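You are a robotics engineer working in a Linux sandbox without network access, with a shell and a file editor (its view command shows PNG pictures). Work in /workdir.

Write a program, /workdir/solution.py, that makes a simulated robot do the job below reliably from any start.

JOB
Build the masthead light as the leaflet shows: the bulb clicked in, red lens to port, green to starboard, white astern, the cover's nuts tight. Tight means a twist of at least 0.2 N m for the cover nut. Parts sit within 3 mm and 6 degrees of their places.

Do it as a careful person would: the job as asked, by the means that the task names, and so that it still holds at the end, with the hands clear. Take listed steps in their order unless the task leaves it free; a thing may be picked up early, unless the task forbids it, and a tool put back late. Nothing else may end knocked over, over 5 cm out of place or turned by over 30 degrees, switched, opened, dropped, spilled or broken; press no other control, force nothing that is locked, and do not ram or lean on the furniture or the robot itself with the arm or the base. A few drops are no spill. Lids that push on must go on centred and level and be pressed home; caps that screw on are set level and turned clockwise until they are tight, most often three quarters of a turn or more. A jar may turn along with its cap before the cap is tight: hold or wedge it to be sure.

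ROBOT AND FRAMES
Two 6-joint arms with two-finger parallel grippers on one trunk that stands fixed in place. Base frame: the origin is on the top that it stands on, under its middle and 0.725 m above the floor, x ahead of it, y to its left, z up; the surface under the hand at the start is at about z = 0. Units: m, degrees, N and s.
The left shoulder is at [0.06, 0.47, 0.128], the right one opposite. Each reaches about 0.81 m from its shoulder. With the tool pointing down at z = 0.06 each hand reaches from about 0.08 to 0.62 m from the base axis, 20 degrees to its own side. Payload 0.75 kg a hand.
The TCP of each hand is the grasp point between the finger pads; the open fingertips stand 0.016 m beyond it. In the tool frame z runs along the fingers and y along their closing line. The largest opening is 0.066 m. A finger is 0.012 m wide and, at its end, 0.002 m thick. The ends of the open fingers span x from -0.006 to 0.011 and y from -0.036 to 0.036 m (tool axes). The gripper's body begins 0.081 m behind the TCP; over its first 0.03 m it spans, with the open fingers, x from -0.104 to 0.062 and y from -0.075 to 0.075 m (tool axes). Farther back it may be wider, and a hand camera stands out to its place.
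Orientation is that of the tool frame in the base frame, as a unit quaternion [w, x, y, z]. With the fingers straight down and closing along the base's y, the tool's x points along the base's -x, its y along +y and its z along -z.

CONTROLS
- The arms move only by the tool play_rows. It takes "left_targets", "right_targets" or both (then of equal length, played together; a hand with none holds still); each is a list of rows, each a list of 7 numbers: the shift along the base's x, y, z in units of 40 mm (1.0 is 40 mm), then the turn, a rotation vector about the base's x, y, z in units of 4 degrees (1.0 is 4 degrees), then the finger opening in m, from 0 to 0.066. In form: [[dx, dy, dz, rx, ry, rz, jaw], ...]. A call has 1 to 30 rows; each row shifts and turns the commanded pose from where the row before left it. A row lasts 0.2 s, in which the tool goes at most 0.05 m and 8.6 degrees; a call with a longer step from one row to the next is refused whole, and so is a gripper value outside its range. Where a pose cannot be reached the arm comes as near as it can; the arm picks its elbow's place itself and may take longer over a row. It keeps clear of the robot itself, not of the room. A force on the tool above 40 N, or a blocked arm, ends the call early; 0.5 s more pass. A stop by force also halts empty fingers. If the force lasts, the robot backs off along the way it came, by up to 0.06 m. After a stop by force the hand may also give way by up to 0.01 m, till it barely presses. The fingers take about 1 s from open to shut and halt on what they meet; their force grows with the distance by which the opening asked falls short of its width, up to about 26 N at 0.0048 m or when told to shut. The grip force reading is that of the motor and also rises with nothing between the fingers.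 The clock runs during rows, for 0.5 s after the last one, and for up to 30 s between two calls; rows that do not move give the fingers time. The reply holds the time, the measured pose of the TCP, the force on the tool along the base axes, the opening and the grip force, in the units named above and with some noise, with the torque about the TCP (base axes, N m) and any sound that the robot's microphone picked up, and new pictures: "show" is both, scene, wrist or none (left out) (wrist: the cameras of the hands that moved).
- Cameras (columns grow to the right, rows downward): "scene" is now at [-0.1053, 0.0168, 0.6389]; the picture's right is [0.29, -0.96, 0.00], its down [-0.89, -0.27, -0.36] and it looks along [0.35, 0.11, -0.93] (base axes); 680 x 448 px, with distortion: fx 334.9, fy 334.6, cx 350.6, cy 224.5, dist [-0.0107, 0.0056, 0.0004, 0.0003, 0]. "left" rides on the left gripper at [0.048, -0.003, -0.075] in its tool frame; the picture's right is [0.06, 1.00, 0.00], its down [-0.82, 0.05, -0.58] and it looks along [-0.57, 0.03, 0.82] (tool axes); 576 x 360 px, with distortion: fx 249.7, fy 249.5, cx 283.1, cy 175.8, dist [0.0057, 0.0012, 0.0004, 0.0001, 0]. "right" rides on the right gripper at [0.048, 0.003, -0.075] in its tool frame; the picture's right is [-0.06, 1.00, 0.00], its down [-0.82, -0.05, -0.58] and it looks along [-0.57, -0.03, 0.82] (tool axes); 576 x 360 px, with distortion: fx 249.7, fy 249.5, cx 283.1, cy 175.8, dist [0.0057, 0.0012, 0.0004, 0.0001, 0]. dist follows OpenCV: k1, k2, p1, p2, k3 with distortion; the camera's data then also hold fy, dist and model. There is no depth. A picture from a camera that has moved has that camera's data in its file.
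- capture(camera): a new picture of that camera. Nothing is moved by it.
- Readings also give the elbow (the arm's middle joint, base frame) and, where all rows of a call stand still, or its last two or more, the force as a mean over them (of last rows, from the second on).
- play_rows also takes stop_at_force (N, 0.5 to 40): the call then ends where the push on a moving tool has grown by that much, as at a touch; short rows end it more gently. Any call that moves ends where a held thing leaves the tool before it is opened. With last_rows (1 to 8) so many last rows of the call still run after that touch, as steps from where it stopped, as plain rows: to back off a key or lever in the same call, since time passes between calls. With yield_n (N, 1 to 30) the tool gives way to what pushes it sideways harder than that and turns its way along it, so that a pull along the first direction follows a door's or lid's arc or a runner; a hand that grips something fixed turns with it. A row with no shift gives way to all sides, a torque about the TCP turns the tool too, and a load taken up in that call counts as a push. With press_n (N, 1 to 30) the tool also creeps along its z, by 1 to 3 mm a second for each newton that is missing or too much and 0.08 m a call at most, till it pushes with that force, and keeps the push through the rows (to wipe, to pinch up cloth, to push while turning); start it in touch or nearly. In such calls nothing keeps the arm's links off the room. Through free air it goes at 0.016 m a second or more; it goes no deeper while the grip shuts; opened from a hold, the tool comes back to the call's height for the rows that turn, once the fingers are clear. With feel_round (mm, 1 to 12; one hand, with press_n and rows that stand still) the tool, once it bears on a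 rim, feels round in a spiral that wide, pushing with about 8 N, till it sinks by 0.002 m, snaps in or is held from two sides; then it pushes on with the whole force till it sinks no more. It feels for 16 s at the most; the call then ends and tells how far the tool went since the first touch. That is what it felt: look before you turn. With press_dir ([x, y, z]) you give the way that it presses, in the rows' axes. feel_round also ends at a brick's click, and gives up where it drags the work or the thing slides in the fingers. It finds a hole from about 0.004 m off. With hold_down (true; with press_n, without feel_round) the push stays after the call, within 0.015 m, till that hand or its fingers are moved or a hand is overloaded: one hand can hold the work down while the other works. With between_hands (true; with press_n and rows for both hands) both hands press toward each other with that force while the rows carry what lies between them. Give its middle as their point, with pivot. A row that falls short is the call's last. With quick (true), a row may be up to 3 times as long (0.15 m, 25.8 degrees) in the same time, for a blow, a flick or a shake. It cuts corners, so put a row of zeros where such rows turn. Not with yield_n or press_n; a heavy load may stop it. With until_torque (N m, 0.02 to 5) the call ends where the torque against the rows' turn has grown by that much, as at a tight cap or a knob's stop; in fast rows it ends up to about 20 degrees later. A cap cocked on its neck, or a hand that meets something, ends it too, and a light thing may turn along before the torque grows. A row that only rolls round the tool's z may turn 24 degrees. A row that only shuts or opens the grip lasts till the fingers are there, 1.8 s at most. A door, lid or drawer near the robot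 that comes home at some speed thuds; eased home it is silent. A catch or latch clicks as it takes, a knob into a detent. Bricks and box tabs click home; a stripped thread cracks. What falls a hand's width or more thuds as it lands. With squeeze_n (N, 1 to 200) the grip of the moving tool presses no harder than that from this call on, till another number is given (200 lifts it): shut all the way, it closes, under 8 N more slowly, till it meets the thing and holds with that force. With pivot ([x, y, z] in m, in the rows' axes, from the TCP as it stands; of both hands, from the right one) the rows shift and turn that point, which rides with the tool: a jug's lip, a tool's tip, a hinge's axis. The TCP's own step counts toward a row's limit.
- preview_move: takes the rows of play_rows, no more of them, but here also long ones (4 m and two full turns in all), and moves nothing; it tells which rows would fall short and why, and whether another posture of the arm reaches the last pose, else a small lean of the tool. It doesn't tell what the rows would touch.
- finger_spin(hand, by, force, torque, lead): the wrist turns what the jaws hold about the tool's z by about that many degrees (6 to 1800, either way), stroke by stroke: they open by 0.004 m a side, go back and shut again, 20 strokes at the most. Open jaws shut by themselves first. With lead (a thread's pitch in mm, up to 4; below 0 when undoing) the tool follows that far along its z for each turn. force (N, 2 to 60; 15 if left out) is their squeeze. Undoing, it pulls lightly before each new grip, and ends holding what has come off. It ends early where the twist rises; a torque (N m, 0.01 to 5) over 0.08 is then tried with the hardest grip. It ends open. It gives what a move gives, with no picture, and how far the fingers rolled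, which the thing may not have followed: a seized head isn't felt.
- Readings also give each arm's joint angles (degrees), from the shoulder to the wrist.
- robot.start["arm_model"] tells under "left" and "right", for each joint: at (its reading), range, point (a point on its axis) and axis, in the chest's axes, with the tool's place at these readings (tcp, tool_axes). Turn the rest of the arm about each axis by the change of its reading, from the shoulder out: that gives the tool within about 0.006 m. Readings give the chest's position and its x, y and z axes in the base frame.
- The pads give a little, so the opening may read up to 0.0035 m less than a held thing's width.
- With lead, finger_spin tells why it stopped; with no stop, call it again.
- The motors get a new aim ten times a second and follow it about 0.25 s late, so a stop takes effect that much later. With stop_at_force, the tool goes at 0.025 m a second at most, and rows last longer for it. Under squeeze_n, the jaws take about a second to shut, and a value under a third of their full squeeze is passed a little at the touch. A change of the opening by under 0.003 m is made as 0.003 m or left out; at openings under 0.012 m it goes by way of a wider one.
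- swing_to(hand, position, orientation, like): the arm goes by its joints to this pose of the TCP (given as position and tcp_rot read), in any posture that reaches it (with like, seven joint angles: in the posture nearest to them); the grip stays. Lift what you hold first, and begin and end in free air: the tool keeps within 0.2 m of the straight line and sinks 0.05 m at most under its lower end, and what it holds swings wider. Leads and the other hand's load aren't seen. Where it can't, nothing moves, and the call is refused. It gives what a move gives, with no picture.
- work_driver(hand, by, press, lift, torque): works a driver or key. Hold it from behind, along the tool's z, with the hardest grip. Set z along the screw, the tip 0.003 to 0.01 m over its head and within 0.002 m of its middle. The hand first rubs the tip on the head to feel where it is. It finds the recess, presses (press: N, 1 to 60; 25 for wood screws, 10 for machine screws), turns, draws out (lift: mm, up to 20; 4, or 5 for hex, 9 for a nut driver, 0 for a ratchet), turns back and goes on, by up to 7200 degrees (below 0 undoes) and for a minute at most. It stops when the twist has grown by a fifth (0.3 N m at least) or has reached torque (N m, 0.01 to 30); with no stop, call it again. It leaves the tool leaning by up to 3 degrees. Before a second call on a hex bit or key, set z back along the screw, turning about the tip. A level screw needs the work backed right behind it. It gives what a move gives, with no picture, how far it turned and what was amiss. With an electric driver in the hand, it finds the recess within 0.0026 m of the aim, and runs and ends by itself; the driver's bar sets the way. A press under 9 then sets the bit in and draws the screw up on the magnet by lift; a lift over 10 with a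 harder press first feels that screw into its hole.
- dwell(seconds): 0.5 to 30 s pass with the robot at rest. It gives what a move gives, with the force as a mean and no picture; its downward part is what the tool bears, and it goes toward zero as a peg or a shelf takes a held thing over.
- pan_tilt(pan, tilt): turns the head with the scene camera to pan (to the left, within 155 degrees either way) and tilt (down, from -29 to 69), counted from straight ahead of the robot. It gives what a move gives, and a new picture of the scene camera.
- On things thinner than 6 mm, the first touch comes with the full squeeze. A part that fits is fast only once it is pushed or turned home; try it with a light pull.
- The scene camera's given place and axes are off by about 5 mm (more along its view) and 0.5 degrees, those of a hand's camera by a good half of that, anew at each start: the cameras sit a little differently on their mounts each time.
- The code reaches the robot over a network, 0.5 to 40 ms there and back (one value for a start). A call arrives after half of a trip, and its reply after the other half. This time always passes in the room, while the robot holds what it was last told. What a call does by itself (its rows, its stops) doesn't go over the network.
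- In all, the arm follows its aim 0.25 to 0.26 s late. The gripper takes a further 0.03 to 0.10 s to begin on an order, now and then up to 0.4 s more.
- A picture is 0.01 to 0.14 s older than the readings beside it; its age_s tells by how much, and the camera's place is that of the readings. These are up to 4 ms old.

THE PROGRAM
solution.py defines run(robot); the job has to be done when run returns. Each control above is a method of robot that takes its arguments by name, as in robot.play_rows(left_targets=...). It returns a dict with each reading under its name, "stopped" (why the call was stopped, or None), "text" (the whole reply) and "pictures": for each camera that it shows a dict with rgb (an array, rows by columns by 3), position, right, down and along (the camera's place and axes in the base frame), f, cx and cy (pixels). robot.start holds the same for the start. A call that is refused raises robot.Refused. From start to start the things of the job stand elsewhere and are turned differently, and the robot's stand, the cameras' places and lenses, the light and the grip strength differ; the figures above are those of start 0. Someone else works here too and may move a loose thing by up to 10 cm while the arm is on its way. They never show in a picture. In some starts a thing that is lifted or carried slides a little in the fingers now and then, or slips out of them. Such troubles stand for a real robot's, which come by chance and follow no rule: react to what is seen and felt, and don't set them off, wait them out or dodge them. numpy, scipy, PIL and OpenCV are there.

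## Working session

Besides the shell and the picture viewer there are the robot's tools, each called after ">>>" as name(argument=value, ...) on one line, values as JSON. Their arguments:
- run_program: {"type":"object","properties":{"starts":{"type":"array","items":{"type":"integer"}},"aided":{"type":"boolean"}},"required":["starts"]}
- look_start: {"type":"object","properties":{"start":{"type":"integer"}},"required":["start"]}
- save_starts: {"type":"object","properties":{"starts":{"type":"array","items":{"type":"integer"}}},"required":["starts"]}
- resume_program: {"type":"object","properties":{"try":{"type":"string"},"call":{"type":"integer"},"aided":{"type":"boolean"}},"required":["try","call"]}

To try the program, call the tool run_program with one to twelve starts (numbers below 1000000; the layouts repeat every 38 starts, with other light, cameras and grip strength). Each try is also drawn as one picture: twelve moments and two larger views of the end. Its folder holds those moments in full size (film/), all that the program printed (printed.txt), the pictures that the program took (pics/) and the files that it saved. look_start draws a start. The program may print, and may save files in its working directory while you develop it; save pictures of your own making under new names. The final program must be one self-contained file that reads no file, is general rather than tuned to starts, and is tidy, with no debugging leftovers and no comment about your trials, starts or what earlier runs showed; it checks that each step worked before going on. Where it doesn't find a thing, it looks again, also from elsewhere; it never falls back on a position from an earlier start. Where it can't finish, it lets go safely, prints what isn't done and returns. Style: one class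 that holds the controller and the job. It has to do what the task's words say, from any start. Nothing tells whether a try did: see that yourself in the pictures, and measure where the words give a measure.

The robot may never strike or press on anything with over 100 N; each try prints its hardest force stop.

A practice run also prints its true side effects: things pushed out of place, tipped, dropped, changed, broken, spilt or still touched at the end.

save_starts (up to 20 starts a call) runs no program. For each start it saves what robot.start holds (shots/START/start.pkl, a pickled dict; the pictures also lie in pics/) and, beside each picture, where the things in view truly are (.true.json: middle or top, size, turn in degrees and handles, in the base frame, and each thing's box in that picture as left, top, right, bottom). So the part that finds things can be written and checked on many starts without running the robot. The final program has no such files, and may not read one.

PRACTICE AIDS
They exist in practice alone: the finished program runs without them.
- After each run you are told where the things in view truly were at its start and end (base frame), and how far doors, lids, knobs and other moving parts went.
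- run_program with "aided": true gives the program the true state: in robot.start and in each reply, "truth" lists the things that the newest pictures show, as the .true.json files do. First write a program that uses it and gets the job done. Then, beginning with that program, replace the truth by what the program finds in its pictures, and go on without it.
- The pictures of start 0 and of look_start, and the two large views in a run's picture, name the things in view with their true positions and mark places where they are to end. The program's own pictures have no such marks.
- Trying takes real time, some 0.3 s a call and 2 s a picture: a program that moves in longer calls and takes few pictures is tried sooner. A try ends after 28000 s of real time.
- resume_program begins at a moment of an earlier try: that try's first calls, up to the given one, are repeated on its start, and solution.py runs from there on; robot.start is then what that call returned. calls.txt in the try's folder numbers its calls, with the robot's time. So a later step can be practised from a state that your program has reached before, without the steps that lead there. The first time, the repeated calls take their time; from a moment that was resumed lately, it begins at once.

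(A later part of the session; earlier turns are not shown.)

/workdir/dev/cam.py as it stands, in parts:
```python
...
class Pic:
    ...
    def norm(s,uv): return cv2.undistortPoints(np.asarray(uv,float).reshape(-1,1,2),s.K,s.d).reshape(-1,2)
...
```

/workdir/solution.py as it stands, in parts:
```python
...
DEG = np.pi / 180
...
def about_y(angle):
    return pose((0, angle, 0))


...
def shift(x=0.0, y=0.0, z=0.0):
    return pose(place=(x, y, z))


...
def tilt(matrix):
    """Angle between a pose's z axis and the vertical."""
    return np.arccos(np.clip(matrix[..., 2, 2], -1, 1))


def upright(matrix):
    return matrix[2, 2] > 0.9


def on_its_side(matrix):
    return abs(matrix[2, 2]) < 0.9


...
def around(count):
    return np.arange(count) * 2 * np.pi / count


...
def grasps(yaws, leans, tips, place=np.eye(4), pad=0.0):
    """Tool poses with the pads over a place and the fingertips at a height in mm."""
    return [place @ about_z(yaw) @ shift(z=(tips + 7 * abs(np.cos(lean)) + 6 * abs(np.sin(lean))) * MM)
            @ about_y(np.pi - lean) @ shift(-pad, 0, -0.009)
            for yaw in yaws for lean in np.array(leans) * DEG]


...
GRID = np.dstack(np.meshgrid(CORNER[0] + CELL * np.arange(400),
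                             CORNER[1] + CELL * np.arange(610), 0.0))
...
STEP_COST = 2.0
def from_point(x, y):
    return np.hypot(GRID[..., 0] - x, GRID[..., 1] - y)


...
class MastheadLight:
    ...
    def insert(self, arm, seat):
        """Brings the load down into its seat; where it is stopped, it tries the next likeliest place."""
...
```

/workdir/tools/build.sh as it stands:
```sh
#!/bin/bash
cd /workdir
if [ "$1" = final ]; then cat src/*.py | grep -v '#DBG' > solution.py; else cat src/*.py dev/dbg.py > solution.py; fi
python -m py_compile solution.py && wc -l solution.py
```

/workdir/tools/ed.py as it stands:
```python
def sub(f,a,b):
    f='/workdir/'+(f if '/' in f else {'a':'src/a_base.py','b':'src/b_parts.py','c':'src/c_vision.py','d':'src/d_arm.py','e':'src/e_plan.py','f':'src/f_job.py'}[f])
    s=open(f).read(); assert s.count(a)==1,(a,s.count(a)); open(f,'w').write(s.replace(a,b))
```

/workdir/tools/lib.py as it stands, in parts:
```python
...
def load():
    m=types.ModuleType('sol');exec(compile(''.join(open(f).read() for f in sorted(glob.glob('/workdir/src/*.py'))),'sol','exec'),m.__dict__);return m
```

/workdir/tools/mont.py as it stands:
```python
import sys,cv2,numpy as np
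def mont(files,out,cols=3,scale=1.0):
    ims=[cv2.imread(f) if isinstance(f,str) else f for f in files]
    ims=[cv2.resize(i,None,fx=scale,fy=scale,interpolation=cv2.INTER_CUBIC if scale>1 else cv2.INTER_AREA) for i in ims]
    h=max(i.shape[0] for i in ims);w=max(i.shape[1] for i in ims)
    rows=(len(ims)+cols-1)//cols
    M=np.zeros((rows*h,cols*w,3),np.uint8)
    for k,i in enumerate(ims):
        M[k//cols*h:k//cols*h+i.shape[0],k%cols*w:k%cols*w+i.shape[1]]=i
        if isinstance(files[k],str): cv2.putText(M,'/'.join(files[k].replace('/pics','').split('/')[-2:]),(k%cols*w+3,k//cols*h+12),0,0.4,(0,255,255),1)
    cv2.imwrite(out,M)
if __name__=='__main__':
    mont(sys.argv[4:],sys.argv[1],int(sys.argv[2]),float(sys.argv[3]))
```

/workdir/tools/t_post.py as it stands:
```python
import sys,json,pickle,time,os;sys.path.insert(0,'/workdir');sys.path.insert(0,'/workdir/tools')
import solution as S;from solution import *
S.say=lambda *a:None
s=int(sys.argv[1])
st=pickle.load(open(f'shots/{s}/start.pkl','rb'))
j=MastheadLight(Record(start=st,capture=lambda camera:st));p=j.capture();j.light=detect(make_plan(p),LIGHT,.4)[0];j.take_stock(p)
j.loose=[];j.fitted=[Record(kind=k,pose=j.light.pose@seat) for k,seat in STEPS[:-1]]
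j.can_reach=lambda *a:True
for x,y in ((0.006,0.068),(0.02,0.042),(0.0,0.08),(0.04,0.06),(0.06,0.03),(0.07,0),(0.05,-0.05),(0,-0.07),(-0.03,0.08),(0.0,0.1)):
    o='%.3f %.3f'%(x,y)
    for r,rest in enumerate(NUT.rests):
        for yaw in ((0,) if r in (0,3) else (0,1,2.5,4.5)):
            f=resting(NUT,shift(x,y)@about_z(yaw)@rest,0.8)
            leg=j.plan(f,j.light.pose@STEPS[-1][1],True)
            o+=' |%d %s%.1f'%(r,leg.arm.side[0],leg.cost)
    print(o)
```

View /workdir/view/m.png

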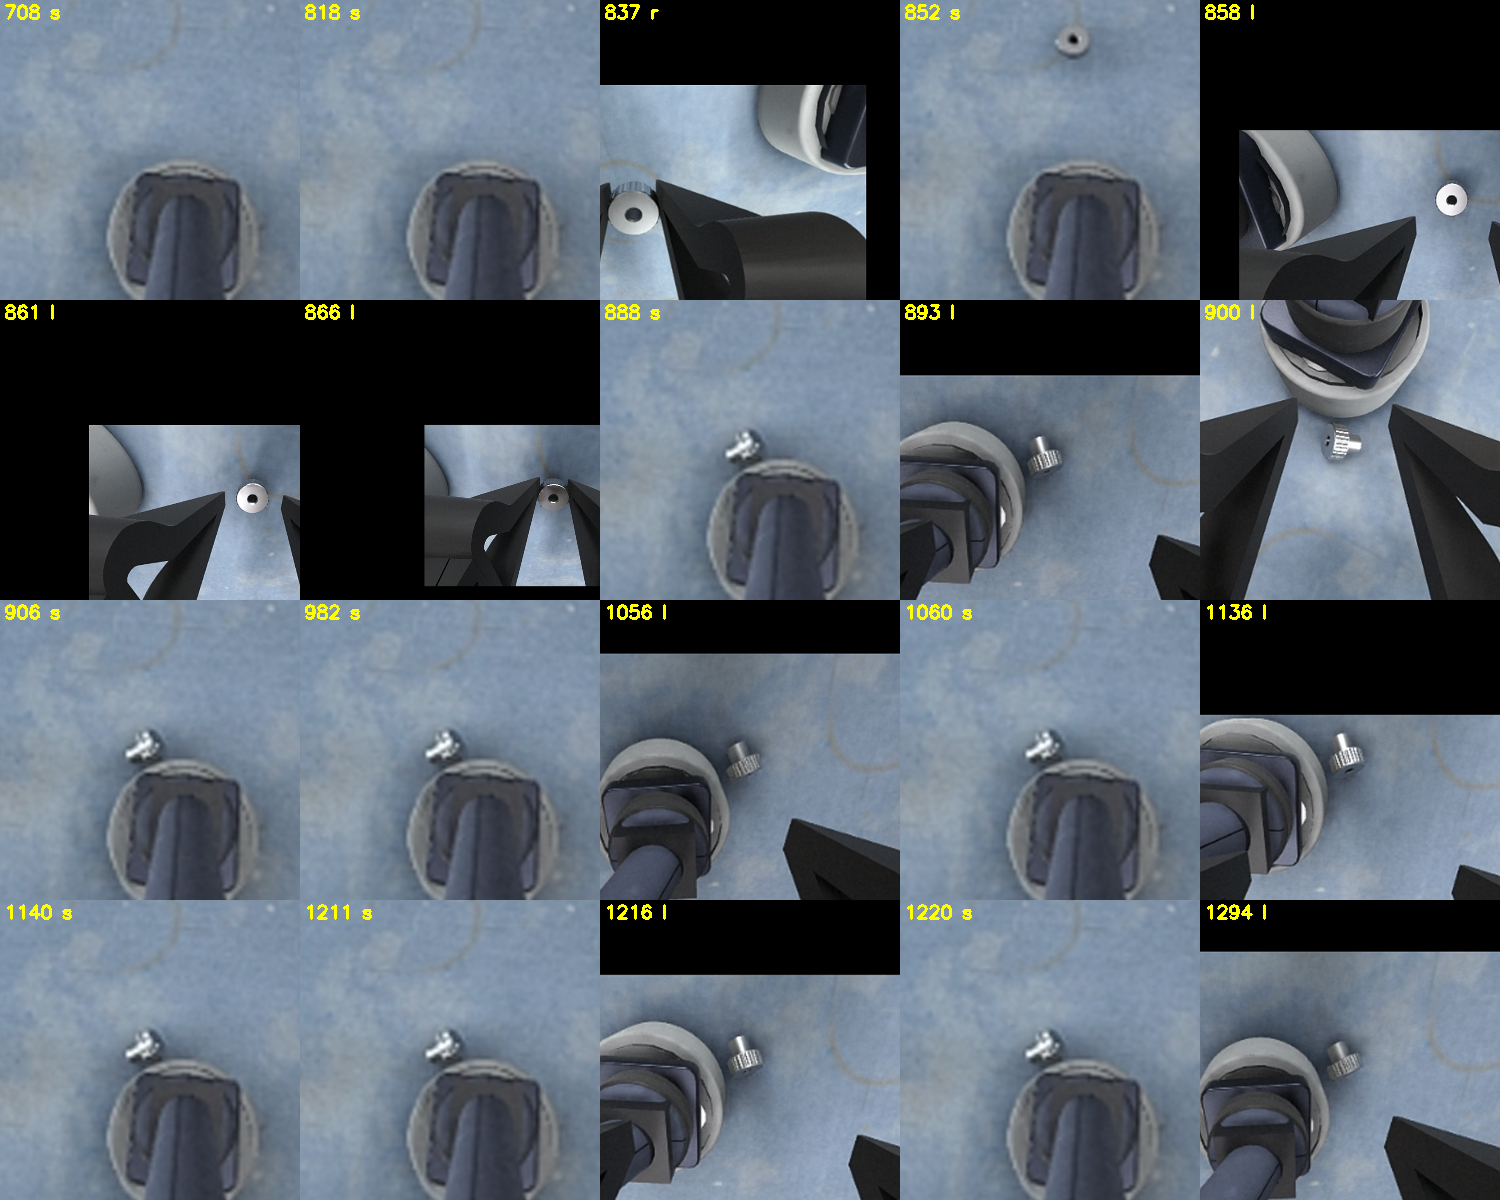

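View /workdir/view/v053.png

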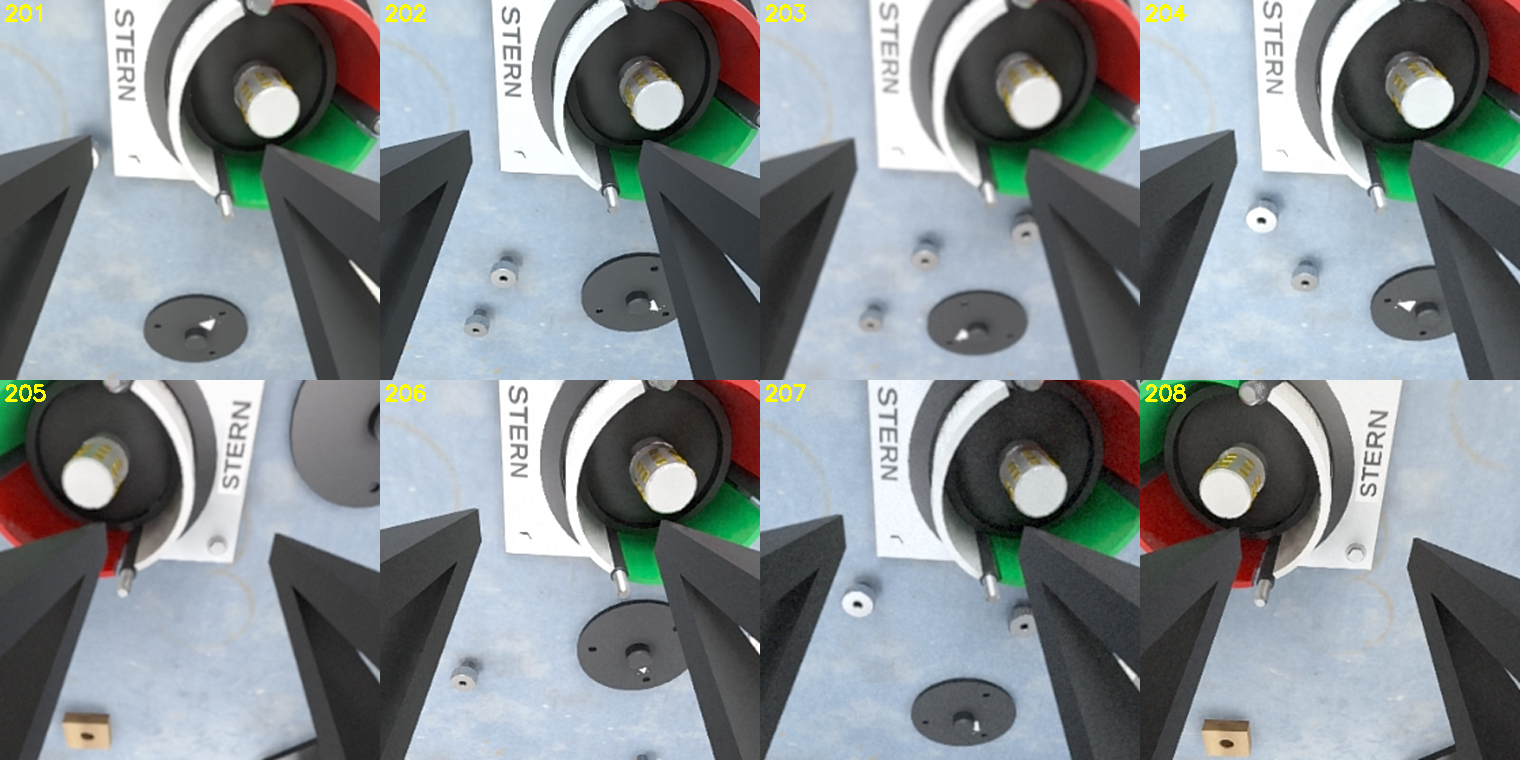

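```bash
cd /workdir; python - <<'E'
import sys;sys.path.insert(0,'tools')
from ed import sub
sub('b','''NUT_FLIP = shift(z=0.023) @ about_y(np.pi)
''','''NUT_SIDES = [shift(-0.0145, 0, 0.012) @ about_y(90 * DEG), shift(-0.013, 0, 0.006) @ about_y(66 * DEG)]
NUT_FLIP = shift(z=0.023) @ about_y(np.pi)
''')
sub('b','''    rests=[np.eye(4), shift(-0.0145, 0, 0.012) @ about_y(90 * DEG), NUT_FLIP,
           shift(-0.013, 0, 0.006) @ about_y(66 * DEG)],''','''    rests=[np.eye(4), *NUT_SIDES, NUT_FLIP],''')
sub('b','poses in which it can lie on the table: upright, on its side, upside down, others','poses in which it can lie on the table: upright, on its side, others')
sub('b','''(-45, -30, 0, 30, 45), 2.8, NUT_FLIP)))''','''(-45, -30, 0, 30, 45), 2.8, NUT_FLIP)
            + sum((grasps(around(18) + 10 * DEG, (-45, -30, 0, 30, 45), 2.8, inv(rest)) for rest in NUT_SIDES), [])))''')
sub('b','''#   grasps   poses of the tool on it; with the final ones it can be fitted
''','''#   grasps   poses of the tool on it; the final ones can fit it, the askew ones can only move it
''')
sub('b','''    return kind

''','''    kind.askew = abs(kind.grasps[:, 2, 1]) > 0.1
    return kind

''')
sub('e','''                + 10 * norm(kind.grasps[:, :2, 3], axis=1))''','''                + 10 * norm(kind.grasps[:, :2, 3], axis=1) + STEP_COST * kind.askew)''')
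sub('e','''        rests = kind.rests[:1 + round(tilt(part.pose) / (90 * DEG))]
''','''        rests = [rest for rest in kind.rests[:2] if rest is not part.rest and not upright(part.rest)] + [part.rest]
''')
sub('e','0.06 * (post < 0.056)','0.06 * (post < 0.053)')
sub('f','''        if not -0.0025 < arm.width - kind.width < 0.004:  # leaning fingers bridge a lens's curve and read more
''','''        # Fingers read more where they bridge a lens's curve or hold a lying part askew.
        excess = 0.009 if arm.load and on_its_side(arm.load.pose) else 0.004
        if not -0.0025 < arm.width - kind.width < excess:
''')
sub('f','''& (GRID[..., 0] > 0.08)
''','''& (GRID[..., 0] > 0.08) & (from_point(0, 0) > 0.2 - part.kind.radius)
''')
E
tools/build.sh; awk 'length>120' solution.py | grep -v DBG | head -3 | cut -c1-130; sed -i 's/for x,y in ((0.006.*/for x,y in ((0.062,0.033),(0.04,0.06),(0.07,0),(0.05,-0.05),(0.0,0.085)):/' tools/t_post.py; time python tools/t_post.py 21; sed -n 880,890p runs/053_start206/calls.txt
```

```text
1541 solution.py
def slim(p): return {k: (Record(camera=v.camera, side=v.side) if k == 'arm' and v else v) for k, v in vars(p).items() if k != 'ima
    for k in sorted(D.pictures)[:-45]: D.pictures[k] = Record(**{a: b for a, b in vars(D.pictures[k]).items() if a != 'image'})
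    D.fits.append(dict(call=D.calls, kind=kind.name, where=where, result=result, pivot=pivot, doubt=doubt, span=span, truth=D.trut
0.062 0.033 |0 r4.6 |1 l7.6 |1 l7.8 |1 l12.6 |1 l12.7 |2 l7.2 |2 l7.3 |2 l12.2 |2 l12.1 |3 l11.6
0.040 0.060 |0 l3.7 |1 l11.9 |1 l4.1 |1 l11.9 |1 l12.1 |2 l11.4 |2 l3.6 |2 l11.5 |2 l11.4 |3 l11.8
0.070 0.000 |0 l3.7 |1 l3.9 |1 l11.8 |1 l11.7 |1 r12.5 |2 l3.5 |2 l11.3 |2 l11.3 |2 l12.0 |3 l8.6
0.050 -0.050 |0 r4.2 |1 r12.2 |1 r12.0 |1 r8.1 |1 r12.1 |2 r11.4 |2 r11.5 |2 l10.1 |2 r11.5 |3 r12.0
0.000 0.085 |0 l3.4 |1 l11.2 |1 l7.4 |1 l7.7 |1 l11.0 |2 l10.7 |2 l3.7 |2 l4.3 |2 l10.7 |3 l11.1
880 1270.8 s play_rows
881 1271.6 s swing_to
882 1271.6 s capture
883 1275.1 s play_rows
884 1275.9 s swing_to
885 1275.9 s capture
886 1283.8 s play_rows
887 1284.5 s swing_to
888 1284.5 s capture
889 1291.3 s play_rows
890 1292.6 s play_rows
real	0m50.893s
user	0m50.842s
sys	0m0.168s
```

```bash
cd /workdir; ls; ls runs | tail -20; diff -r src src_052
```

```text
__pycache__
dev
final_036.py
final_045.py
final_050.py
final_052.py
pics
runs
shots
solution.py
src
src_035
src_042
src_044
src_045
src_050
src_052
start0
tools
view
051_start189
051_start190
051_start191
051_start192
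052_start193
052_start194
052_start195
052_start196
052_start197
052_start198
052_start199
052_start200
053_start201
053_start202
053_start203
053_start204
053_start205
053_start206
053_start207
053_start208
diff -r src/b_parts.py src_052/b_parts.py
11,12c11,12
< #   rests    poses in which it can lie on the table: upright, on its side, others
< #   grasps   poses of the tool on it; the final ones can fit it, the askew ones can only move it
---
> #   rests    poses in which it can lie on the table: upright, on its side, upside down, others
> #   grasps   poses of the tool on it; with the final ones it can be fitted
36d35
<     kind.askew = abs(kind.grasps[:, 2, 1]) > 0.1
90d88
< NUT_SIDES = [shift(-0.0145, 0, 0.012) @ about_y(90 * DEG), shift(-0.013, 0, 0.006) @ about_y(66 * DEG)]
96c94,95
<     rests=[np.eye(4), *NUT_SIDES, NUT_FLIP],
---
>     rests=[np.eye(4), shift(-0.0145, 0, 0.012) @ about_y(90 * DEG), NUT_FLIP,
>            shift(-0.013, 0, 0.006) @ about_y(66 * DEG)],
100,101c99
<             + grasps(around(18), (-45, -30, 0, 30, 45), 2.8, NUT_FLIP)
<             + sum((grasps(around(18) + 10 * DEG, (-45, -30, 0, 30, 45), 2.8, inv(rest)) for rest in NUT_SIDES), [])))
---
>             + grasps(around(18), (-45, -30, 0, 30, 45), 2.8, NUT_FLIP)))
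diff -r src/e_plan.py src_052/e_plan.py
17c17
<     heights = np.maximum(0.06 * (post < 0.053), 0.6 * (post < 0.03))
---
>     heights = np.maximum(0.06 * (post < 0.056), 0.6 * (post < 0.03))
106c106
<                 + 10 * norm(kind.grasps[:, :2, 3], axis=1) + STEP_COST * kind.askew)
---
>                 + 10 * norm(kind.grasps[:, :2, 3], axis=1))
111c111
<         rests = [rest for rest in kind.rests[:2] if rest is not part.rest and not upright(part.rest)] + [part.rest]
---
>         rests = kind.rests[:1 + round(tilt(part.pose) / (90 * DEG))]
diff -r src/f_job.py src_052/f_job.py
326c326
<         free = (room > part.kind.radius + 0.012) & (GRID[..., 0] > 0.08) & (from_point(0, 0) > 0.2 - part.kind.radius)
---
>         free = (room > part.kind.radius + 0.012) & (GRID[..., 0] > 0.08)
378,380c378
<         # Fingers read more where they bridge a lens's curve or hold a lying part askew.
<         excess = 0.009 if arm.load and on_its_side(arm.load.pose) else 0.004
<         if not -0.0025 < arm.width - kind.width < excess:
---
>         if not -0.0025 < arm.width - kind.width < 0.004:  # leaning fingers bridge a lens's curve and read more
```

```bash
cd /workdir; cat dev/resume.py; cat tools/t_plan.py; sed -n 880,892p runs/053_start206/calls.txt; tail -20 runs/053_start206/printed.txt
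```

```text
class Resumed(MastheadLight):
    """Goes on with a light that has DONE parts fitted; needs the truth."""
    DONE = 7
    def __init__(self, robot):
        start = dict(robot.dwell(seconds=0.5))
        start['pictures'] = {s: robot.capture(camera=s)['pictures'][s] for s in ('left', 'right')}
        robot.start = start
        super().__init__(robot)
    def prepare(self):
        for arm in self.arms:
            self.take_command(arm)
            self.park(arm)
        self.note(self.robot.pan_tilt(pan=5, tilt=63))
        told = self.told_pose(self.reply["pictures"]["scene"])
        self.capture()
        t = [t for t in D.truth if t['name'].endswith('cover')][0]
        self.light = resting(LIGHT, shift(*t['centre'][:2]), 1)
        self.arms.sort(key=lambda arm: norm(self.light.spot - arm.shoulder[:2, 3]))
        pictures, scene = self.calibrate(self.arms[0], self.light.spot)
        self.head = inv(told) @ scene.pose
        self.light.pose, support = measure(pictures[-6:], COVER, self.light.pose @ STEPS[4][1], self.light.pose, doubts(3, 0))
        self.light.pose = self.light.pose @ inv(STEPS[4][1])
        say('light', support, P(self.light.pose))
        self.fitted = [Record(kind=k, pose=self.light.pose @ s) for k, s in STEPS[:self.DONE]]
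    def run(self):
        self.prepare()
        arm = self.arms[0]
        for kind, seat in STEPS[self.DONE:]:
            self.persist('fit', self.try_step, kind, seat)
        print('done')
MastheadLight = Resumed
import sys,json,pickle,time,os;sys.path.insert(0,'/workdir');sys.path.insert(0,'/workdir/tools')
import solution as S;from solution import *
S.say=lambda *a:None
ims=[]
for s in map(int,sys.argv[1:]):
    st=pickle.load(open(f'shots/{s}/start.pkl','rb'));tr=json.load(open(f'shots/{s}/pics/000_scene.true.json'))['things']
    j=MastheadLight(Record(start=st,capture=lambda camera:st));t0=time.time();p=j.capture();j.light=detect(make_plan(p),LIGHT,.4)[0];j.take_stock(p);o='%d %.1fs'%(s,time.time()-t0);t0=time.time()
    H=with_parts(j.fixtures,[j.light]+j.loose);ims.append(cv2.applyColorMap((np.sqrt(H.clip(0,.3)/.3)*255).astype(np.uint8),cv2.COLORMAP_TURBO).transpose(1,0,2)[::-1,::-1].copy())
    for k,seat in STEPS:
        F=[f for f in j.loose if f.kind is k];o+=' |'+k.name[0]
        if not F:o+=' MISS';continue
        f=F[0];d=min([norm(f.spot-t['centre'][:2]) for t in tr if t['name'].endswith(k.name)]+[1]);j.can_reach=lambda *a:True;leg=j.plan(f,j.light.pose@seat,True)
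        for h in j.hemmed_in():
            if h.kind is not k:l=j.plan(h,j.light.pose@STEPS[-1][1],False);o+=' HEM(%s %s%.1f)'%(h.kind.name,l.arm.side[0],l.cost)
        o+=' %.2f%s%s %s%.1f'%(f.score,'L'*f.rest,' FALSE%s'%(f.spot*100).round() if d>.04 else '',leg.arm.side[0],leg.cost)
        l=180-tilt(f.pose@leg.grasp)/DEG
        if l>1:o+='/%.0f'%l
        j.loose=[x for x in j.loose if x is not f];j.fitted.append(Record(kind=k,pose=j.light.pose@seat))
    print(o,'%.1fs'%(time.time()-t0))
from mont import mont
mont(ims[:6],'view/m.png',3,1)
880 1270.8 s play_rows
881 1271.6 s swing_to
882 1271.6 s capture
883 1275.1 s play_rows
884 1275.9 s swing_to
885 1275.9 s capture
886 1283.8 s play_rows
887 1284.5 s swing_to
888 1284.5 s capture
889 1291.3 s play_rows
890 1292.6 s play_rows
891 1293.4 s swing_to
892 1294.3 s play_rows
Trying to fit the cover: the cover is not where it was seen.
Trying to fit the nut: stopped in row 5 (left hand): the held thing left the tool; the commanded pose is now the measured one.
Trying to fit the nut: stopped in row 5 (left hand): the held thing left the tool; the commanded pose is now the measured one.
Trying to fit the nut: the nut cannot be gripped where it is.
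Trying to fit the nut: the nut is not where it was seen.
Trying to fit the nut: the nut cannot be gripped where it is.
Trying to fit the nut: the nut cannot be gripped where it is.
Trying to fit the nut: no nut is in sight.
Trying to fit the nut: the nut cannot be gripped where it is.
Trying to fit the nut: the nut cannot be gripped where it is.
Trying to fit the nut: the nut is not where it was seen.
Trying to fit the nut: the nut cannot be gripped where it is.
Stopped: could not fit the nut. Not done: fit the nut, tighten a nut, tighten a nut, tighten a nut, tighten a nut, tighten a nut, tighten a nut
```

```bash
cd /workdir; cat src/e_plan.py
```

```text
# ------------------------------------------------------------------ planning

MARGINS = np.array([0.002, 0.006, 0.012, 0.022])
MARGIN_COSTS = np.array([np.inf, 3.0, 0.7, 0.2])
STEP_COST = 2.0


def from_point(x, y):
    return np.hypot(GRID[..., 0] - x, GRID[..., 1] - y)


def robot_heights(arms):
    """Height map of the camera's post and the arms' feet."""
    post = np.hypot(np.maximum(GRID[..., 0], 0), GRID[..., 1])
    heights = np.maximum(0.06 * (post < 0.053), 0.6 * (post < 0.03))
    for arm in arms:
        distance = from_point(*arm.shoulder[:2, 3])
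        heights = np.maximum.reduce([heights, 0.025 * (distance < 0.115), 0.17 * (distance < 0.07)])
    return heights


def leaflet_heights(plan, light):
    """Height map of the leaflets, which lean back behind the light and are wider than any part."""
    covered = ndimage.grey_closing(plan.seen & plan.covered, 9) & (GRID[..., 0] > light.pose[0, 3] + 0.09)
    leaflets = ndimage.grey_opening(covered, 55)
    return np.minimum(2.0 * CELL * np.cumsum(np.maximum.accumulate(leaflets, 1), 1), 0.275)


def pot_heights(plan):
    """Height map of pots and cups."""
    thick = thick_parts(plan.seen & plan.covered & (plan.maps["warm"] < 0.7), 0.016)
    labels, count = ndimage.label(thick)
    warmth = ndimage.mean(plan.maps["warm"], labels, np.arange(count + 1))
    radius = ndimage.maximum(distance_to(~thick), labels, np.arange(count + 1))
    return 0.085 * (thick & ((warmth > 0.3) | (radius > 0.03))[labels])


def block_heights(plan):
    """Height map of wooden blocks."""
    return 0.015 * (distance_to(thick_parts(plan.seen & (plan.maps["warm"] > 0.65), 0.006)) < 0.003)


def with_parts(heights, parts):
    for part in parts:
        for solid in part.kind.solids:
            corners = apply(part.pose, solid)
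            heights = np.maximum(heights, draw([to_cells(corners)]) * corners[..., 2].max())
    return heights


def widened(heights):
    """The height map grown by each of the margins; the table itself isn't raised."""
    grown = np.dstack([cv2.dilate(heights.astype(np.float32), disc(margin)) for margin in MARGINS])
    return np.where(grown > 0, grown + MARGINS / 2, 0.001)


def hand_points(opening):
    """Points on the fingers, their rail, the camera, the bracket and the wrist."""
    points = []
    for z in np.linspace(0.016, -0.064, 11):
        taper = min(0.47 * (0.016 - z), 0.03)
        half, thick = 0.006 + taper, 0.003 + taper
        points += [(PAD_X + x, side * (opening / 2 + y), z)
                   for x in np.linspace(-half, half, 4) for y in (0, thick) for side in (-1, 1)]
    for x0, x1, half, z in ((-22, 22, 75, -68), (22, 62, 12, -68), (-100, -60, 25, -92),
                            (-118, -60, 25, -115), (-35, 35, 35, -150), (-35, 35, 35, -220)):
        points += [(x * MM, y * MM, z * MM) for x in np.linspace(x0, x1, 3)
                   for y in np.linspace(-half, half, 2 + half // 8)]
    return np.array(points)


def grasp_costs(arm, kind, tools, obstacles):
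    """How awkward it is to grasp a part with each of some tool poses; infinite if impossible."""
    joints, length = joints_for(arm, tools), stretch(arm, tools)
    wrists = tools[:, :2, 3] - HAND * tools[:, :2, 2]
    from_post = norm(np.linspace(arm.shoulder[:2, 3], wrists, 12), axis=2).min(0)
    possible = (np.all((joints > JOINT_LOW) & (joints < JOINT_HIGH), 1) & (length < REACH) & (from_post > 0.075)
                & (abs(tools[:, 2, 1]) < 0.1) & (tools[:, 2, 2] < -0.4))
    points = hand_points(kind.opening) @ tools[possible, :3, :3].swapaxes(1, 2) + tools[possible, None, :3, 3]
    cells = np.clip(np.round(to_cells(points)).astype(int), 0, np.array(GRID.shape[1::-1]) - 1)
    touches = np.any(obstacles[cells[..., 1], cells[..., 0]] > points[..., 2:], 1)
    costs = np.full(len(tools), np.inf)
    costs[possible] = np.where(touches, MARGIN_COSTS, 0).sum(1)
    for barred in arm.barred:
        costs += 4 * ((norm(tools[:, :2, 3] - barred[:2, 3], axis=1) < 0.01)
                      & (norm(tools[:, :3, :3] - barred[:3, :3], axis=(1, 2)) < 0.2))
    return (costs + 0.8 * (np.pi - tilt(tools)) + 0.04 * abs(joints[:, 5]) + 0.3 * abs(joints[:, 3])
            + 1.5 * ramp(length, 0.57, REACH) ** 2)


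def plan_leg(arms, part, seat, direct, obstacles, spots):
    """The first leg of the cheapest way that takes a part to its seat by the first arm.

    Returns the cost, the arm, the grasp and the pose on the table that the leg
    ends in, which is None if it ends in the seat; only a direct way may do so.
    """
    kind = part.kind
    roll = abs(joints_for(arms[0], seat @ kind.grasps)[:, 5])
    seating = np.full((len(arms), 1, len(roll)), np.inf)
    seating[0] = np.where(kind.final & (roll < JOINT_HIGH[5] - 8 * DEG), 0.04 * roll * (not kind.round), np.inf)

    def costs_at(poses):
        return (np.array([[grasp_costs(arm, kind, where @ kind.grasps, obstacles) for where in poses] for arm in arms])
                + 10 * norm(kind.grasps[:, :2, 3], axis=1) + STEP_COST * kind.askew)

    first = costs_at([part.pose])
    stops, onward = [], seating
    if spots and (not direct or np.min(first + seating) > STEP_COST):
        rests = [rest for rest in kind.rests[:2] if rest is not part.rest and not upright(part.rest)] + [part.rest]
        stops = [shift(*spot) @ about_z(yaw) @ rest for spot in spots for yaw in around(12) for rest in rests]
        costs = costs_at(stops)
        for _ in range(3):
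            remaining = np.min(costs + onward.min(1, keepdims=True), (0, 2), keepdims=True) + STEP_COST
            onward = np.hstack([seating, costs + remaining])
    total = first + onward
    total[:, 0] += 0 if direct else np.inf
    arm, stop, grasp = np.unravel_index(total.argmin(), total.shape)
    return Record(cost=total.min(), part=part, arm=arms[arm], grasp=kind.grasps[grasp], stop=([None] + stops)[stop])
```

```bash
cd /workdir; sed -n 1,400p src/f_job.py
```

```text
# ------------------------------------------------------------------- the job

CRUISE = 0.19  # height of the TCP at which any load passes over the light
LOOK = 0.09    # least height of the TCP for a first look at a part
OPEN = 0.066
TIGHT = 0.2    # N m
STROKE = 150 * DEG  # the wrist turns a nut from minus this to plus this
SEARCH = np.array(list(product(range(-12, 13), repeat=2))) * 0.3 * MM  # where a seat may truly be


class MastheadLight:
    """The controller of both arms and the job. A mishap raises RuntimeError."""

    def __init__(self, robot):
        self.robot = robot
        self.arms = [make_arm("left"), make_arm("right")]
        self.reply, self.last_sound = {}, ""
        self.note(robot.start)
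        for arm in self.arms:
            arm.told_camera = inv(forward(arm, arm.joints)) @ self.told_pose(robot.start["pictures"][arm.side])
            arm.camera, arm.command = arm.told_camera, forward(arm, arm.joints)
        self.head = np.eye(4)
        self.light = self.offered = None
        self.loose, self.fitted, self.phantoms = [], [], []
        self.backdrop = self.fixtures = self.hidden = None

    # Readings and pictures

    def note(self, reply):
        self.reply, self.last_sound = reply, reply.get("heard") or self.last_sound
        for arm in self.arms:
            w, x, y, z = reply[arm.side + "_tcp_rot"]
            arm.joints = backward(arm, pose(Rotation.from_quat([x, y, z, w]).as_rotvec(),
                                            reply[arm.side + "_position"]))
            arm.width = reply[arm.side + "_grip_width"]

    @staticmethod
    def tool(arm):
        return true_pose(arm, arm.joints)

    @staticmethod
    def told_pose(shot):
        axes = np.array([shot["right"], shot["down"], shot["along"]]).T
        return pose(Rotation.from_matrix(axes).as_rotvec(), shot["position"])

    def capture(self, arm=None):
        """A picture from an arm's camera, or else from the scene camera."""
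        camera = arm.side if arm else "scene"
        shot = self.robot.capture(camera=camera)["pictures"][camera]
        picture = Record(arm=arm, image=shot["rgb"].astype(np.float32) + 12, distortion=shot["dist"],
                         focal=np.array([shot["f"], shot["fy"]]), centre=np.array([shot["cx"], shot["cy"]]) - 0.5)
        picture.call = D.calls  #DBG
        if arm:
            picture.joints, picture.width = backward(arm, self.told_pose(shot) @ inv(arm.told_camera)), arm.width
            picture.pose = true_pose(arm, picture.joints) @ arm.camera
        else:
            picture.pose = self.told_pose(shot) @ self.head
        D.pictures[D.calls] = picture; forget()  #DBG
        return picture

    # Motion

    def take_command(self, arm, rise=0.0):
        """Gives the hand a known command, from which the following rows count."""
        command = aim(arm, joints_for(arm, within_reach(arm, shift(z=rise) @ self.tool(arm), FULL_REACH)))
        x, y, z, w = Rotation.from_matrix(command[:3, :3]).as_quat()
        with suppress(self.robot.Refused):
            self.note(self.robot.swing_to(hand=arm.side, position=command[:3, 3].tolist(), orientation=[w, x, y, z],
                                          like=self.reply[arm.side + "_joint angles"]))
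            arm.command = command

    @staticmethod
    def rows(arm, commands):
        return {arm.side + "_targets": [[*(difference(after, before) / ROW_UNITS).tolist(), arm.jaw]
                                        for before, after in zip([arm.command] + commands, commands)]}

    def play(self, arm, commands, **options):
        """Commands poses, one a row; tells whether all of them were played."""
        for first in range(0, len(commands), 30):
            chunk = commands[first:first + 30]
            self.note(self.robot.play_rows(**self.rows(arm, chunk), **options))
            arm.command = chunk[-1]
            if self.reply["stopped"]:
                arm.command = forward(arm, arm.joints)
                return False
        return True

    def move(self, arm, goal, step=0.035, push=0.0, **options):
        """Moves in a straight line, aiming past the joints' sag and friction.

        push is a downward force in N.
        """
        start, first = self.tool(arm), arm.joints
        last = joints_for(arm, goal)
        change = last - first
        turn = max(abs(change[5] - change[0]) + abs(change[3]), norm(difference(goal, start)[3:]))
        count = int(max(norm(goal[:3, 3] - start[:3, 3]) / step, turn / (6.5 * DEG))) + 1
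        reach = max(REACH, stretch(arm, goal), stretch(arm, start)) + 1e-4
        commands, before = [arm.command], first
        for share in np.arange(1, count + 1) / count:
            tool = true_pose(arm, first + share * change)
            tool[:3, 3] = start[:3, 3] + share * (goal[:3, 3] - start[:3, 3])
            joints = joints_for(arm, within_reach(arm, tool, reach))
            way, before = np.clip((joints - before) * count / (0.08 * DEG), -1, 1), joints
            jump = difference(aim(arm, joints, way, push), commands[-1])
            pieces = int(max(norm(jump[:3]) / 0.048, norm(jump[3:]) / (8.3 * DEG))) + 1
            for _ in range(pieces):
                place = commands[-1][:3, 3]
                commands.append(shift(*place) @ nudge(jump / pieces) @ shift(*-place) @ commands[-1])
        if not self.play(arm, commands[1:] + commands[-1:], **options):
            raise RuntimeError(self.reply["stopped"])

    def trim(self, arm, goal, push=0.0):
        """Makes one small step toward a goal; returns by how much the joints missed it."""
        joints = arm.joints + correction(arm, goal)[0]
        self.move(arm, true_pose(arm, joints), push=push)
        return arm.joints - joints

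    def settle(self, arm, goal, slack=1.3, step=0.035):
        """Moves to a pose in free air, to within slack times the tolerance, learning the joints' sag."""
        goal = within_reach(arm, goal, FULL_REACH)
        self.move(arm, goal, step)
        error, sag = arm.joints - joints_for(arm, goal), arm.sag
        misses = []  #DBG
        for attempt in range(9):
            place = self.tool(arm)[:3, 3]
            misses.append(round(float(norm(place - goal[:3, 3]) / MM), 1))  #DBG
            arm.sag = np.clip(arm.sag + error * max(0.7 - 0.15 * attempt, 0.25), SAG - SAG_RANGE, SAG + SAG_RANGE)
            change, miss = correction(arm, goal)
            if miss < slack or not change.any():
                break
            error = self.trim(arm, goal)
            if norm(place - goal[:3, 3]) > (0.006 if attempt else 0.012) and norm(place - self.tool(arm)[:3, 3]) < MM:
                say('blocked', misses, difference(goal, self.tool(arm)) / UNIT)  #DBG
                arm.sag = sag
                arm.barred.append(goal)
                raise RuntimeError(f"something is in the {arm.side} hand's way")
        else:
            arm.sag = sag
        say('settle', misses, difference(goal, self.tool(arm)) / UNIT, 'sag', arm.sag[:3] / DEG)  #DBG

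    def can_reach(self, arm, tool):
        """Asks the robot whether it would let the hand go to a pose."""
        self.make_room(arm)
        poses = [forward(arm, joints) for joints in np.linspace(arm.joints, joints_for(arm, tool), 10)[1:]]
        reply = self.robot.preview_move(**self.rows(arm, poses))
        if reply.get(arm.side + " hand would fall short"): say(reply['text'][:300])  #DBG
        return "row 9" not in reply["text"]

    def set_jaw(self, arm, jaw):
        """Takes any push off the hand, so that it stays where it is, and moves the fingers."""
        self.move(arm, self.tool(arm))
        arm.jaw = jaw
        self.play(arm, [arm.command] * 3)

    @staticmethod
    def above(arm, tool, height):
        return within_reach(arm, shift(z=max(height - tool[2, 3], 0)) @ tool)

    def rise(self, arm, height=CRUISE):
        tool = self.tool(arm)
        if tool[2, 3] < height - 0.025:
            self.move(arm, within_reach(arm, shift(z=0.025) @ tool, FULL_REACH), 0.01)
            self.move(arm, self.above(arm, tool, height))

    def travel(self, arm, goal, height=CRUISE):
        """Goes up, across and down to a pose; the hand turns well clear of the post."""
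        self.rise(arm, height)
        arm.sag = SAG
        over = self.above(arm, goal, height)
        for end in (self.tool(arm), over):
            if norm(end[:2, 3]) < 0.16:
                self.move(arm, within_reach(arm, shift(0.16 - end[0, 3]) @ end))
        self.move(arm, over)
        self.take_command(arm)
        if goal[2, 3] < height:
            self.move(arm, within_reach(arm, goal))

    def park(self, arm):
        home = pointing_down(arm, (0.3, arm.shoulder[1, 3], 0.28))
        if norm(difference(home, self.tool(arm))[:3]) > 0.03:
            self.travel(arm, home)

    def make_room(self, arm=None):
        """Parks the arms, except for a given one."""
        for other in self.arms:
            if other is not arm:
                self.park(other)

    # Finding things

    def find_light(self):
        for pan, head_tilt in ((5, 63), (25, 55), (-20, 55)):
            self.note(self.robot.pan_tilt(pan=pan, tilt=head_tilt))
            found = detect(make_plan(self.capture()), LIGHT, 0.4)
            if found:
                return found[0]
        raise RuntimeError("the light's base is not in sight")

    def calibrate(self, arm, place):
        """Calibrates an arm with pictures from over a place and from nearer by."""
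        scene = self.capture()
        scene_doubt = doubts(0.5, 0.05) if any(other.calibrated for other in self.arms) else doubts(7, 0.7)
        nearer = arm.shoulder[:2, 3] + arc(0.32, bearing_of(arm, place))[0]
        pictures = []
        self.set_jaw(arm, OPEN)
        for twist in (0, 12, -12):
            views = [(nearer, 0.15, roll, lean)
                     for roll, lean in ((100, -22), (100, 18), (0, 18), (0, -22), (-100, -22), (-100, 18))]
            views += [(place, 0.17, roll, 0) for roll in range(-150, 151, 60)]
            for spot, height, roll, lean in views:
                goal = pointing_down(arm, (*spot, height), (roll + twist) * DEG, lean * DEG)
                self.travel(arm, goal, height if pictures else CRUISE)
                pictures.append(self.capture(arm))
            if calibrate(arm, pictures, scene, scene_doubt, self.light):
                arm.calibrated = True
                return pictures, scene
        raise RuntimeError(f"the {arm.side} arm could not be calibrated")

    def prepare(self):
        """Finds the light, chooses the arm that builds and measures the light with it."""
        for arm in self.arms:
            self.take_command(arm)
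            self.park(arm)
        self.light = self.find_light()
        self.arms.sort(key=lambda arm: norm(self.light.spot - arm.shoulder[:2, 3]))
        told = self.told_pose(self.reply["pictures"]["scene"])
        pictures, scene = self.calibrate(self.arms[0], self.light.spot)
        self.head = inv(told) @ scene.pose
        self.light = sightings(make_plan(scene), LIGHT, self.light.spot, 0.03)[0]
        self.light.pose, support = measure(pictures[-6:], LIGHT, self.light.pose, self.light.pose, doubts(3, 0))
        say('light', support, P(self.light.pose))  #DBG
        if support < 0.4:
            raise RuntimeError("the light's base could not be measured")

    def candidates(self, plan, kind):
        """Sightings of a kind of part, except on the leaflet or the robot; looks in vain count against them."""
        found = [part for part in detect(plan, kind, 0.45)
                 if self.backdrop.flat[from_point(*part.spot).argmin()] < 0.03]
        for part, other in product(found, self.phantoms):
            part.score -= 0.12 * (other.kind is kind and norm(other.first_seen - part.spot) < 0.01)
        return [part for part in found if part.score > 0.45 + 0.25 * ramp(norm(part.spot - self.light.spot), 0.4, 0.5)]

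    def take_stock(self, picture):
        """Updates the loose parts from a picture; those that it cannot show are kept."""
        plan = make_plan(picture)
        if not picture.arm:
            self.backdrop = np.maximum(robot_heights(self.arms), leaflet_heights(plan, self.light))
        fixtures = self.backdrop

        def hide(parts):
            for part in parts:
                plan.seen &= distance_to(silhouette(picture, part)) > CELL

        hide([self.light] + self.fitted)
        for kind in (COVER, RED, GREEN, BULB, WHITE, NUT):
            wanted = sum(step[0] is kind for step in STEPS[len(self.fitted):])
            found = self.candidates(plan, kind) if wanted else []
            found += [old for old in self.loose if old.kind is kind and plan.seen[silhouette(picture, old)].mean() < 0.9
                      and all(norm(old.spot - part.spot) > 0.02 for part in found)]
            found = sorted(found, key=lambda part: -part.score)
            if wanted: say('stock', kind.name, [(round(float(f.score), 2), round(tilt(f.rest) / DEG), (f.spot / MM).round().tolist()) for f in found])  #DBG
            self.loose = [part for part in self.loose if part.kind is not kind] + found[:wanted]
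            hide(found[:wanted])
            if kind is GREEN or kind is WHITE:
                plan.seen &= fixtures == 0
                fixtures = np.maximum(fixtures, pot_heights(plan) if kind is GREEN else block_heights(plan))
                plan.seen &= distance_to(fixtures > 0) > 2 * CELL
        if not picture.arm:
            self.fixtures, self.hidden = fixtures, ~plan.seen

    def count(self, kind):
        return sum(part.kind is kind and part.score > 0.56 for part in self.loose)

    def look_for(self, kinds):
        """Looks for parts with the scene camera and, while one is missing, with the hands."""
        self.make_room()
        self.take_stock(self.capture())
        spots = [*self.light.spot + ((0.11, 0.03), (0, -0.11), (-0.11, 0), (0, 0.12)),
                 (0.24, 0.46), (0.46, 0.42), (0.12, 0.22), (0.45, -0.16), (0.28, -0.3), (0.12, -0.18)]
        for spot, roll in product(spots, (-80, 80)):
            if all(self.count(kind) >= sum(other is kind for other in kinds) for kind in kinds):
                break
            self.take_stock(self.capture(self.hover(spot, 0.23, roll * DEG)))

    def hover(self, spot, height, roll=0.0):
        """Points the nearer hand at a spot, as steeply as it can, for a look; returns its arm."""
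        arm = min(self.arms, key=lambda arm: norm(spot - arm.shoulder[:2, 3]))
        self.call_up(arm)
        for lean in np.arange(0, 60, 2) * DEG:
            tool = pointing_down(arm, (*spot, 0), roll, lean) @ shift(z=-height / np.cos(lean))
            if np.allclose(tool, within_reach(arm, tool)):
                break
        arm.jaw = OPEN
        self.travel(arm, tool)
        return arm

    def call_up(self, arm):
        """Gets the other arm out of the way and this one calibrated."""
        self.make_room(arm)
        if not arm.calibrated:
            self.calibrate(arm, (0.28, 0.15 * arm.shoulder[1, 3]))

    def inspect(self, arm, part):
        """Measures a part on the table from close by; tells whether it is as expected."""
        seen, support = recognise(self.capture(arm), part)
        say('inspect', part.kind.name, 'score %.2f support %.2f' % (seen.score, support), P(seen.pose), truth(seen))  #DBG
        if support < max(0.65 - 0.5 * seen.score, 0.3):
            self.loose = [other for other in self.loose if other is not part]
            self.phantoms.append(part)
            arm.barred.append(self.tool(arm))
            raise RuntimeError(f"the {part.kind.name} is not where it was seen")
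        moved = difference(seen.pose, part.pose)
        vars(part).update(vars(seen), first_seen=part.first_seen)
        return norm(moved[:3]) < 0.008 and norm(moved[3:]) < 15 * DEG

    # Carrying

    def surroundings(self, part):
        """The obstacles for a hand that carries a part, and free spots to set it on."""
        others = [other for other in self.loose if other is not part]
        heights = with_parts(self.fixtures, [self.light] + self.fitted + others)
        room = distance_to((heights > 0) | (self.hidden & (from_point(*part.spot) > 2 * part.kind.radius)))
        free = (room > part.kind.radius + 0.012) & (GRID[..., 0] > 0.08) & (from_point(0, 0) > 0.2 - part.kind.radius)
        crowding = 3 * np.maximum(part.kind.radius + 0.035 - room, 0)
        side = np.sign(self.arms[0].shoulder[1, 3])
        return widened(heights), [GRID[free][np.argmin((from_point(x, side * y) + crowding)[free]), :2]
                                  for x, y in ((0.14, 0.02), (0.16, -0.06), (0.18, 0.2), (0.36, 0.32)) if free.any()]

    def plan(self, part, seat, direct):
        surroundings = self.surroundings(part)
        for _ in range(40):
            leg = plan_leg(self.arms, part, seat, direct, *surroundings)
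            if np.isinf(leg.cost) or self.can_reach(leg.arm, part.pose @ leg.grasp):
                return leg
            leg.arm.barred.append(part.pose @ leg.grasp)
        leg.cost = np.inf
        return leg

    def pick(self, parts, seat, direct=True):
        """Takes up the handiest of some parts for the next leg of its way; returns that leg."""
        leg = min((self.plan(part, seat, direct) for part in parts), key=lambda leg: leg.cost - 12 * leg.part.score)
        part = leg.part
        if leg.cost > 3 * STEP_COST:
            self.inspect(self.hover(part.spot, CRUISE), part)
            leg = self.plan(part, seat, direct)
        for last in (False, False, False, True):  # where looks keep disagreeing, the newest one holds
            say('leg', part.kind.name, leg.arm.side, 'cost %.2f' % leg.cost, 'grasp', P(part.pose @ leg.grasp), 'stop', P(leg.stop))  #DBG
            if np.isinf(leg.cost):
                self.phantoms.append(part)
                break
            arm = leg.arm
            self.call_up(arm)
            arm.jaw = part.kind.opening
            self.travel(arm, self.above(arm, part.pose @ leg.grasp, LOOK))
            if last or self.inspect(arm, part):
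                self.settle(arm, shift(z=0.027) @ part.pose @ leg.grasp, 3)
                if last or self.inspect(arm, part):
                    self.grip(arm, part, leg.grasp)
                    return leg
            leg = self.plan(part, seat, direct)
        raise RuntimeError(f"the {part.kind.name} cannot be gripped where it is")

    def grip(self, arm, part, grasp):
        self.settle(arm, shift(z=0.012) @ part.pose @ grasp, 4, 0.005)
        self.settle(arm, part.pose @ grasp, 2, 0.004)
        self.set_jaw(arm, 0.0)
        part.held, part.grasp = inv(self.tool(arm)) @ part.pose, grasp
        say('grip', arm.width, difference(part.held, inv(grasp)) / UNIT)  #DBG
        arm.load = part
        self.loose = [other for other in self.loose if other is not part]
        self.check_grip(arm, part.kind)
        self.look_at_load(arm, [doubts((1.2, 0.8, 0), 0), SWING_IN_GRIP] if part.kind.round else None)

    def check_grip(self, arm, kind):
        # Fingers read more where they bridge a lens's curve or hold a lying part askew.
        excess = 0.009 if arm.load and on_its_side(arm.load.pose) else 0.004
        if not -0.0025 < arm.width - kind.width < excess:
            arm.barred.append(self.tool(arm))
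            raise RuntimeError(f"the {kind.name} is not in the fingers")

    def look_at_load(self, arm, slides=None):
        """Measures how the part sits in the fingers, where it may have slid; tells whether it could."""
        part, picture = arm.load, self.capture(arm)
        tool = picture.pose @ inv(arm.camera)
        fits = [measure([picture], part.kind, tool @ part.held, tool @ shift(z=0.008), doubt)
                for doubt in slides or part.kind.slides]
        where, support = fits[-1] if fits[-1][1] > fits[0][1] + 0.2 else fits[0]
        say('load support %.2f %.2f' % (fits[0][1], fits[-1][1]), difference(inv(tool) @ where, part.held) / UNIT, P(where), truth(Record(kind=part.kind, pose=where)))  #DBG
        if support > 0.45:
            part.held = inv(tool) @ where
        return support > 0.45

    def check_load(self, arm):
        """Makes sure that the part still sits well enough in the fingers to be fitted."""
        part = arm.load
        self.check_grip(arm, part.kind)
        if not self.look_at_load(arm):
```

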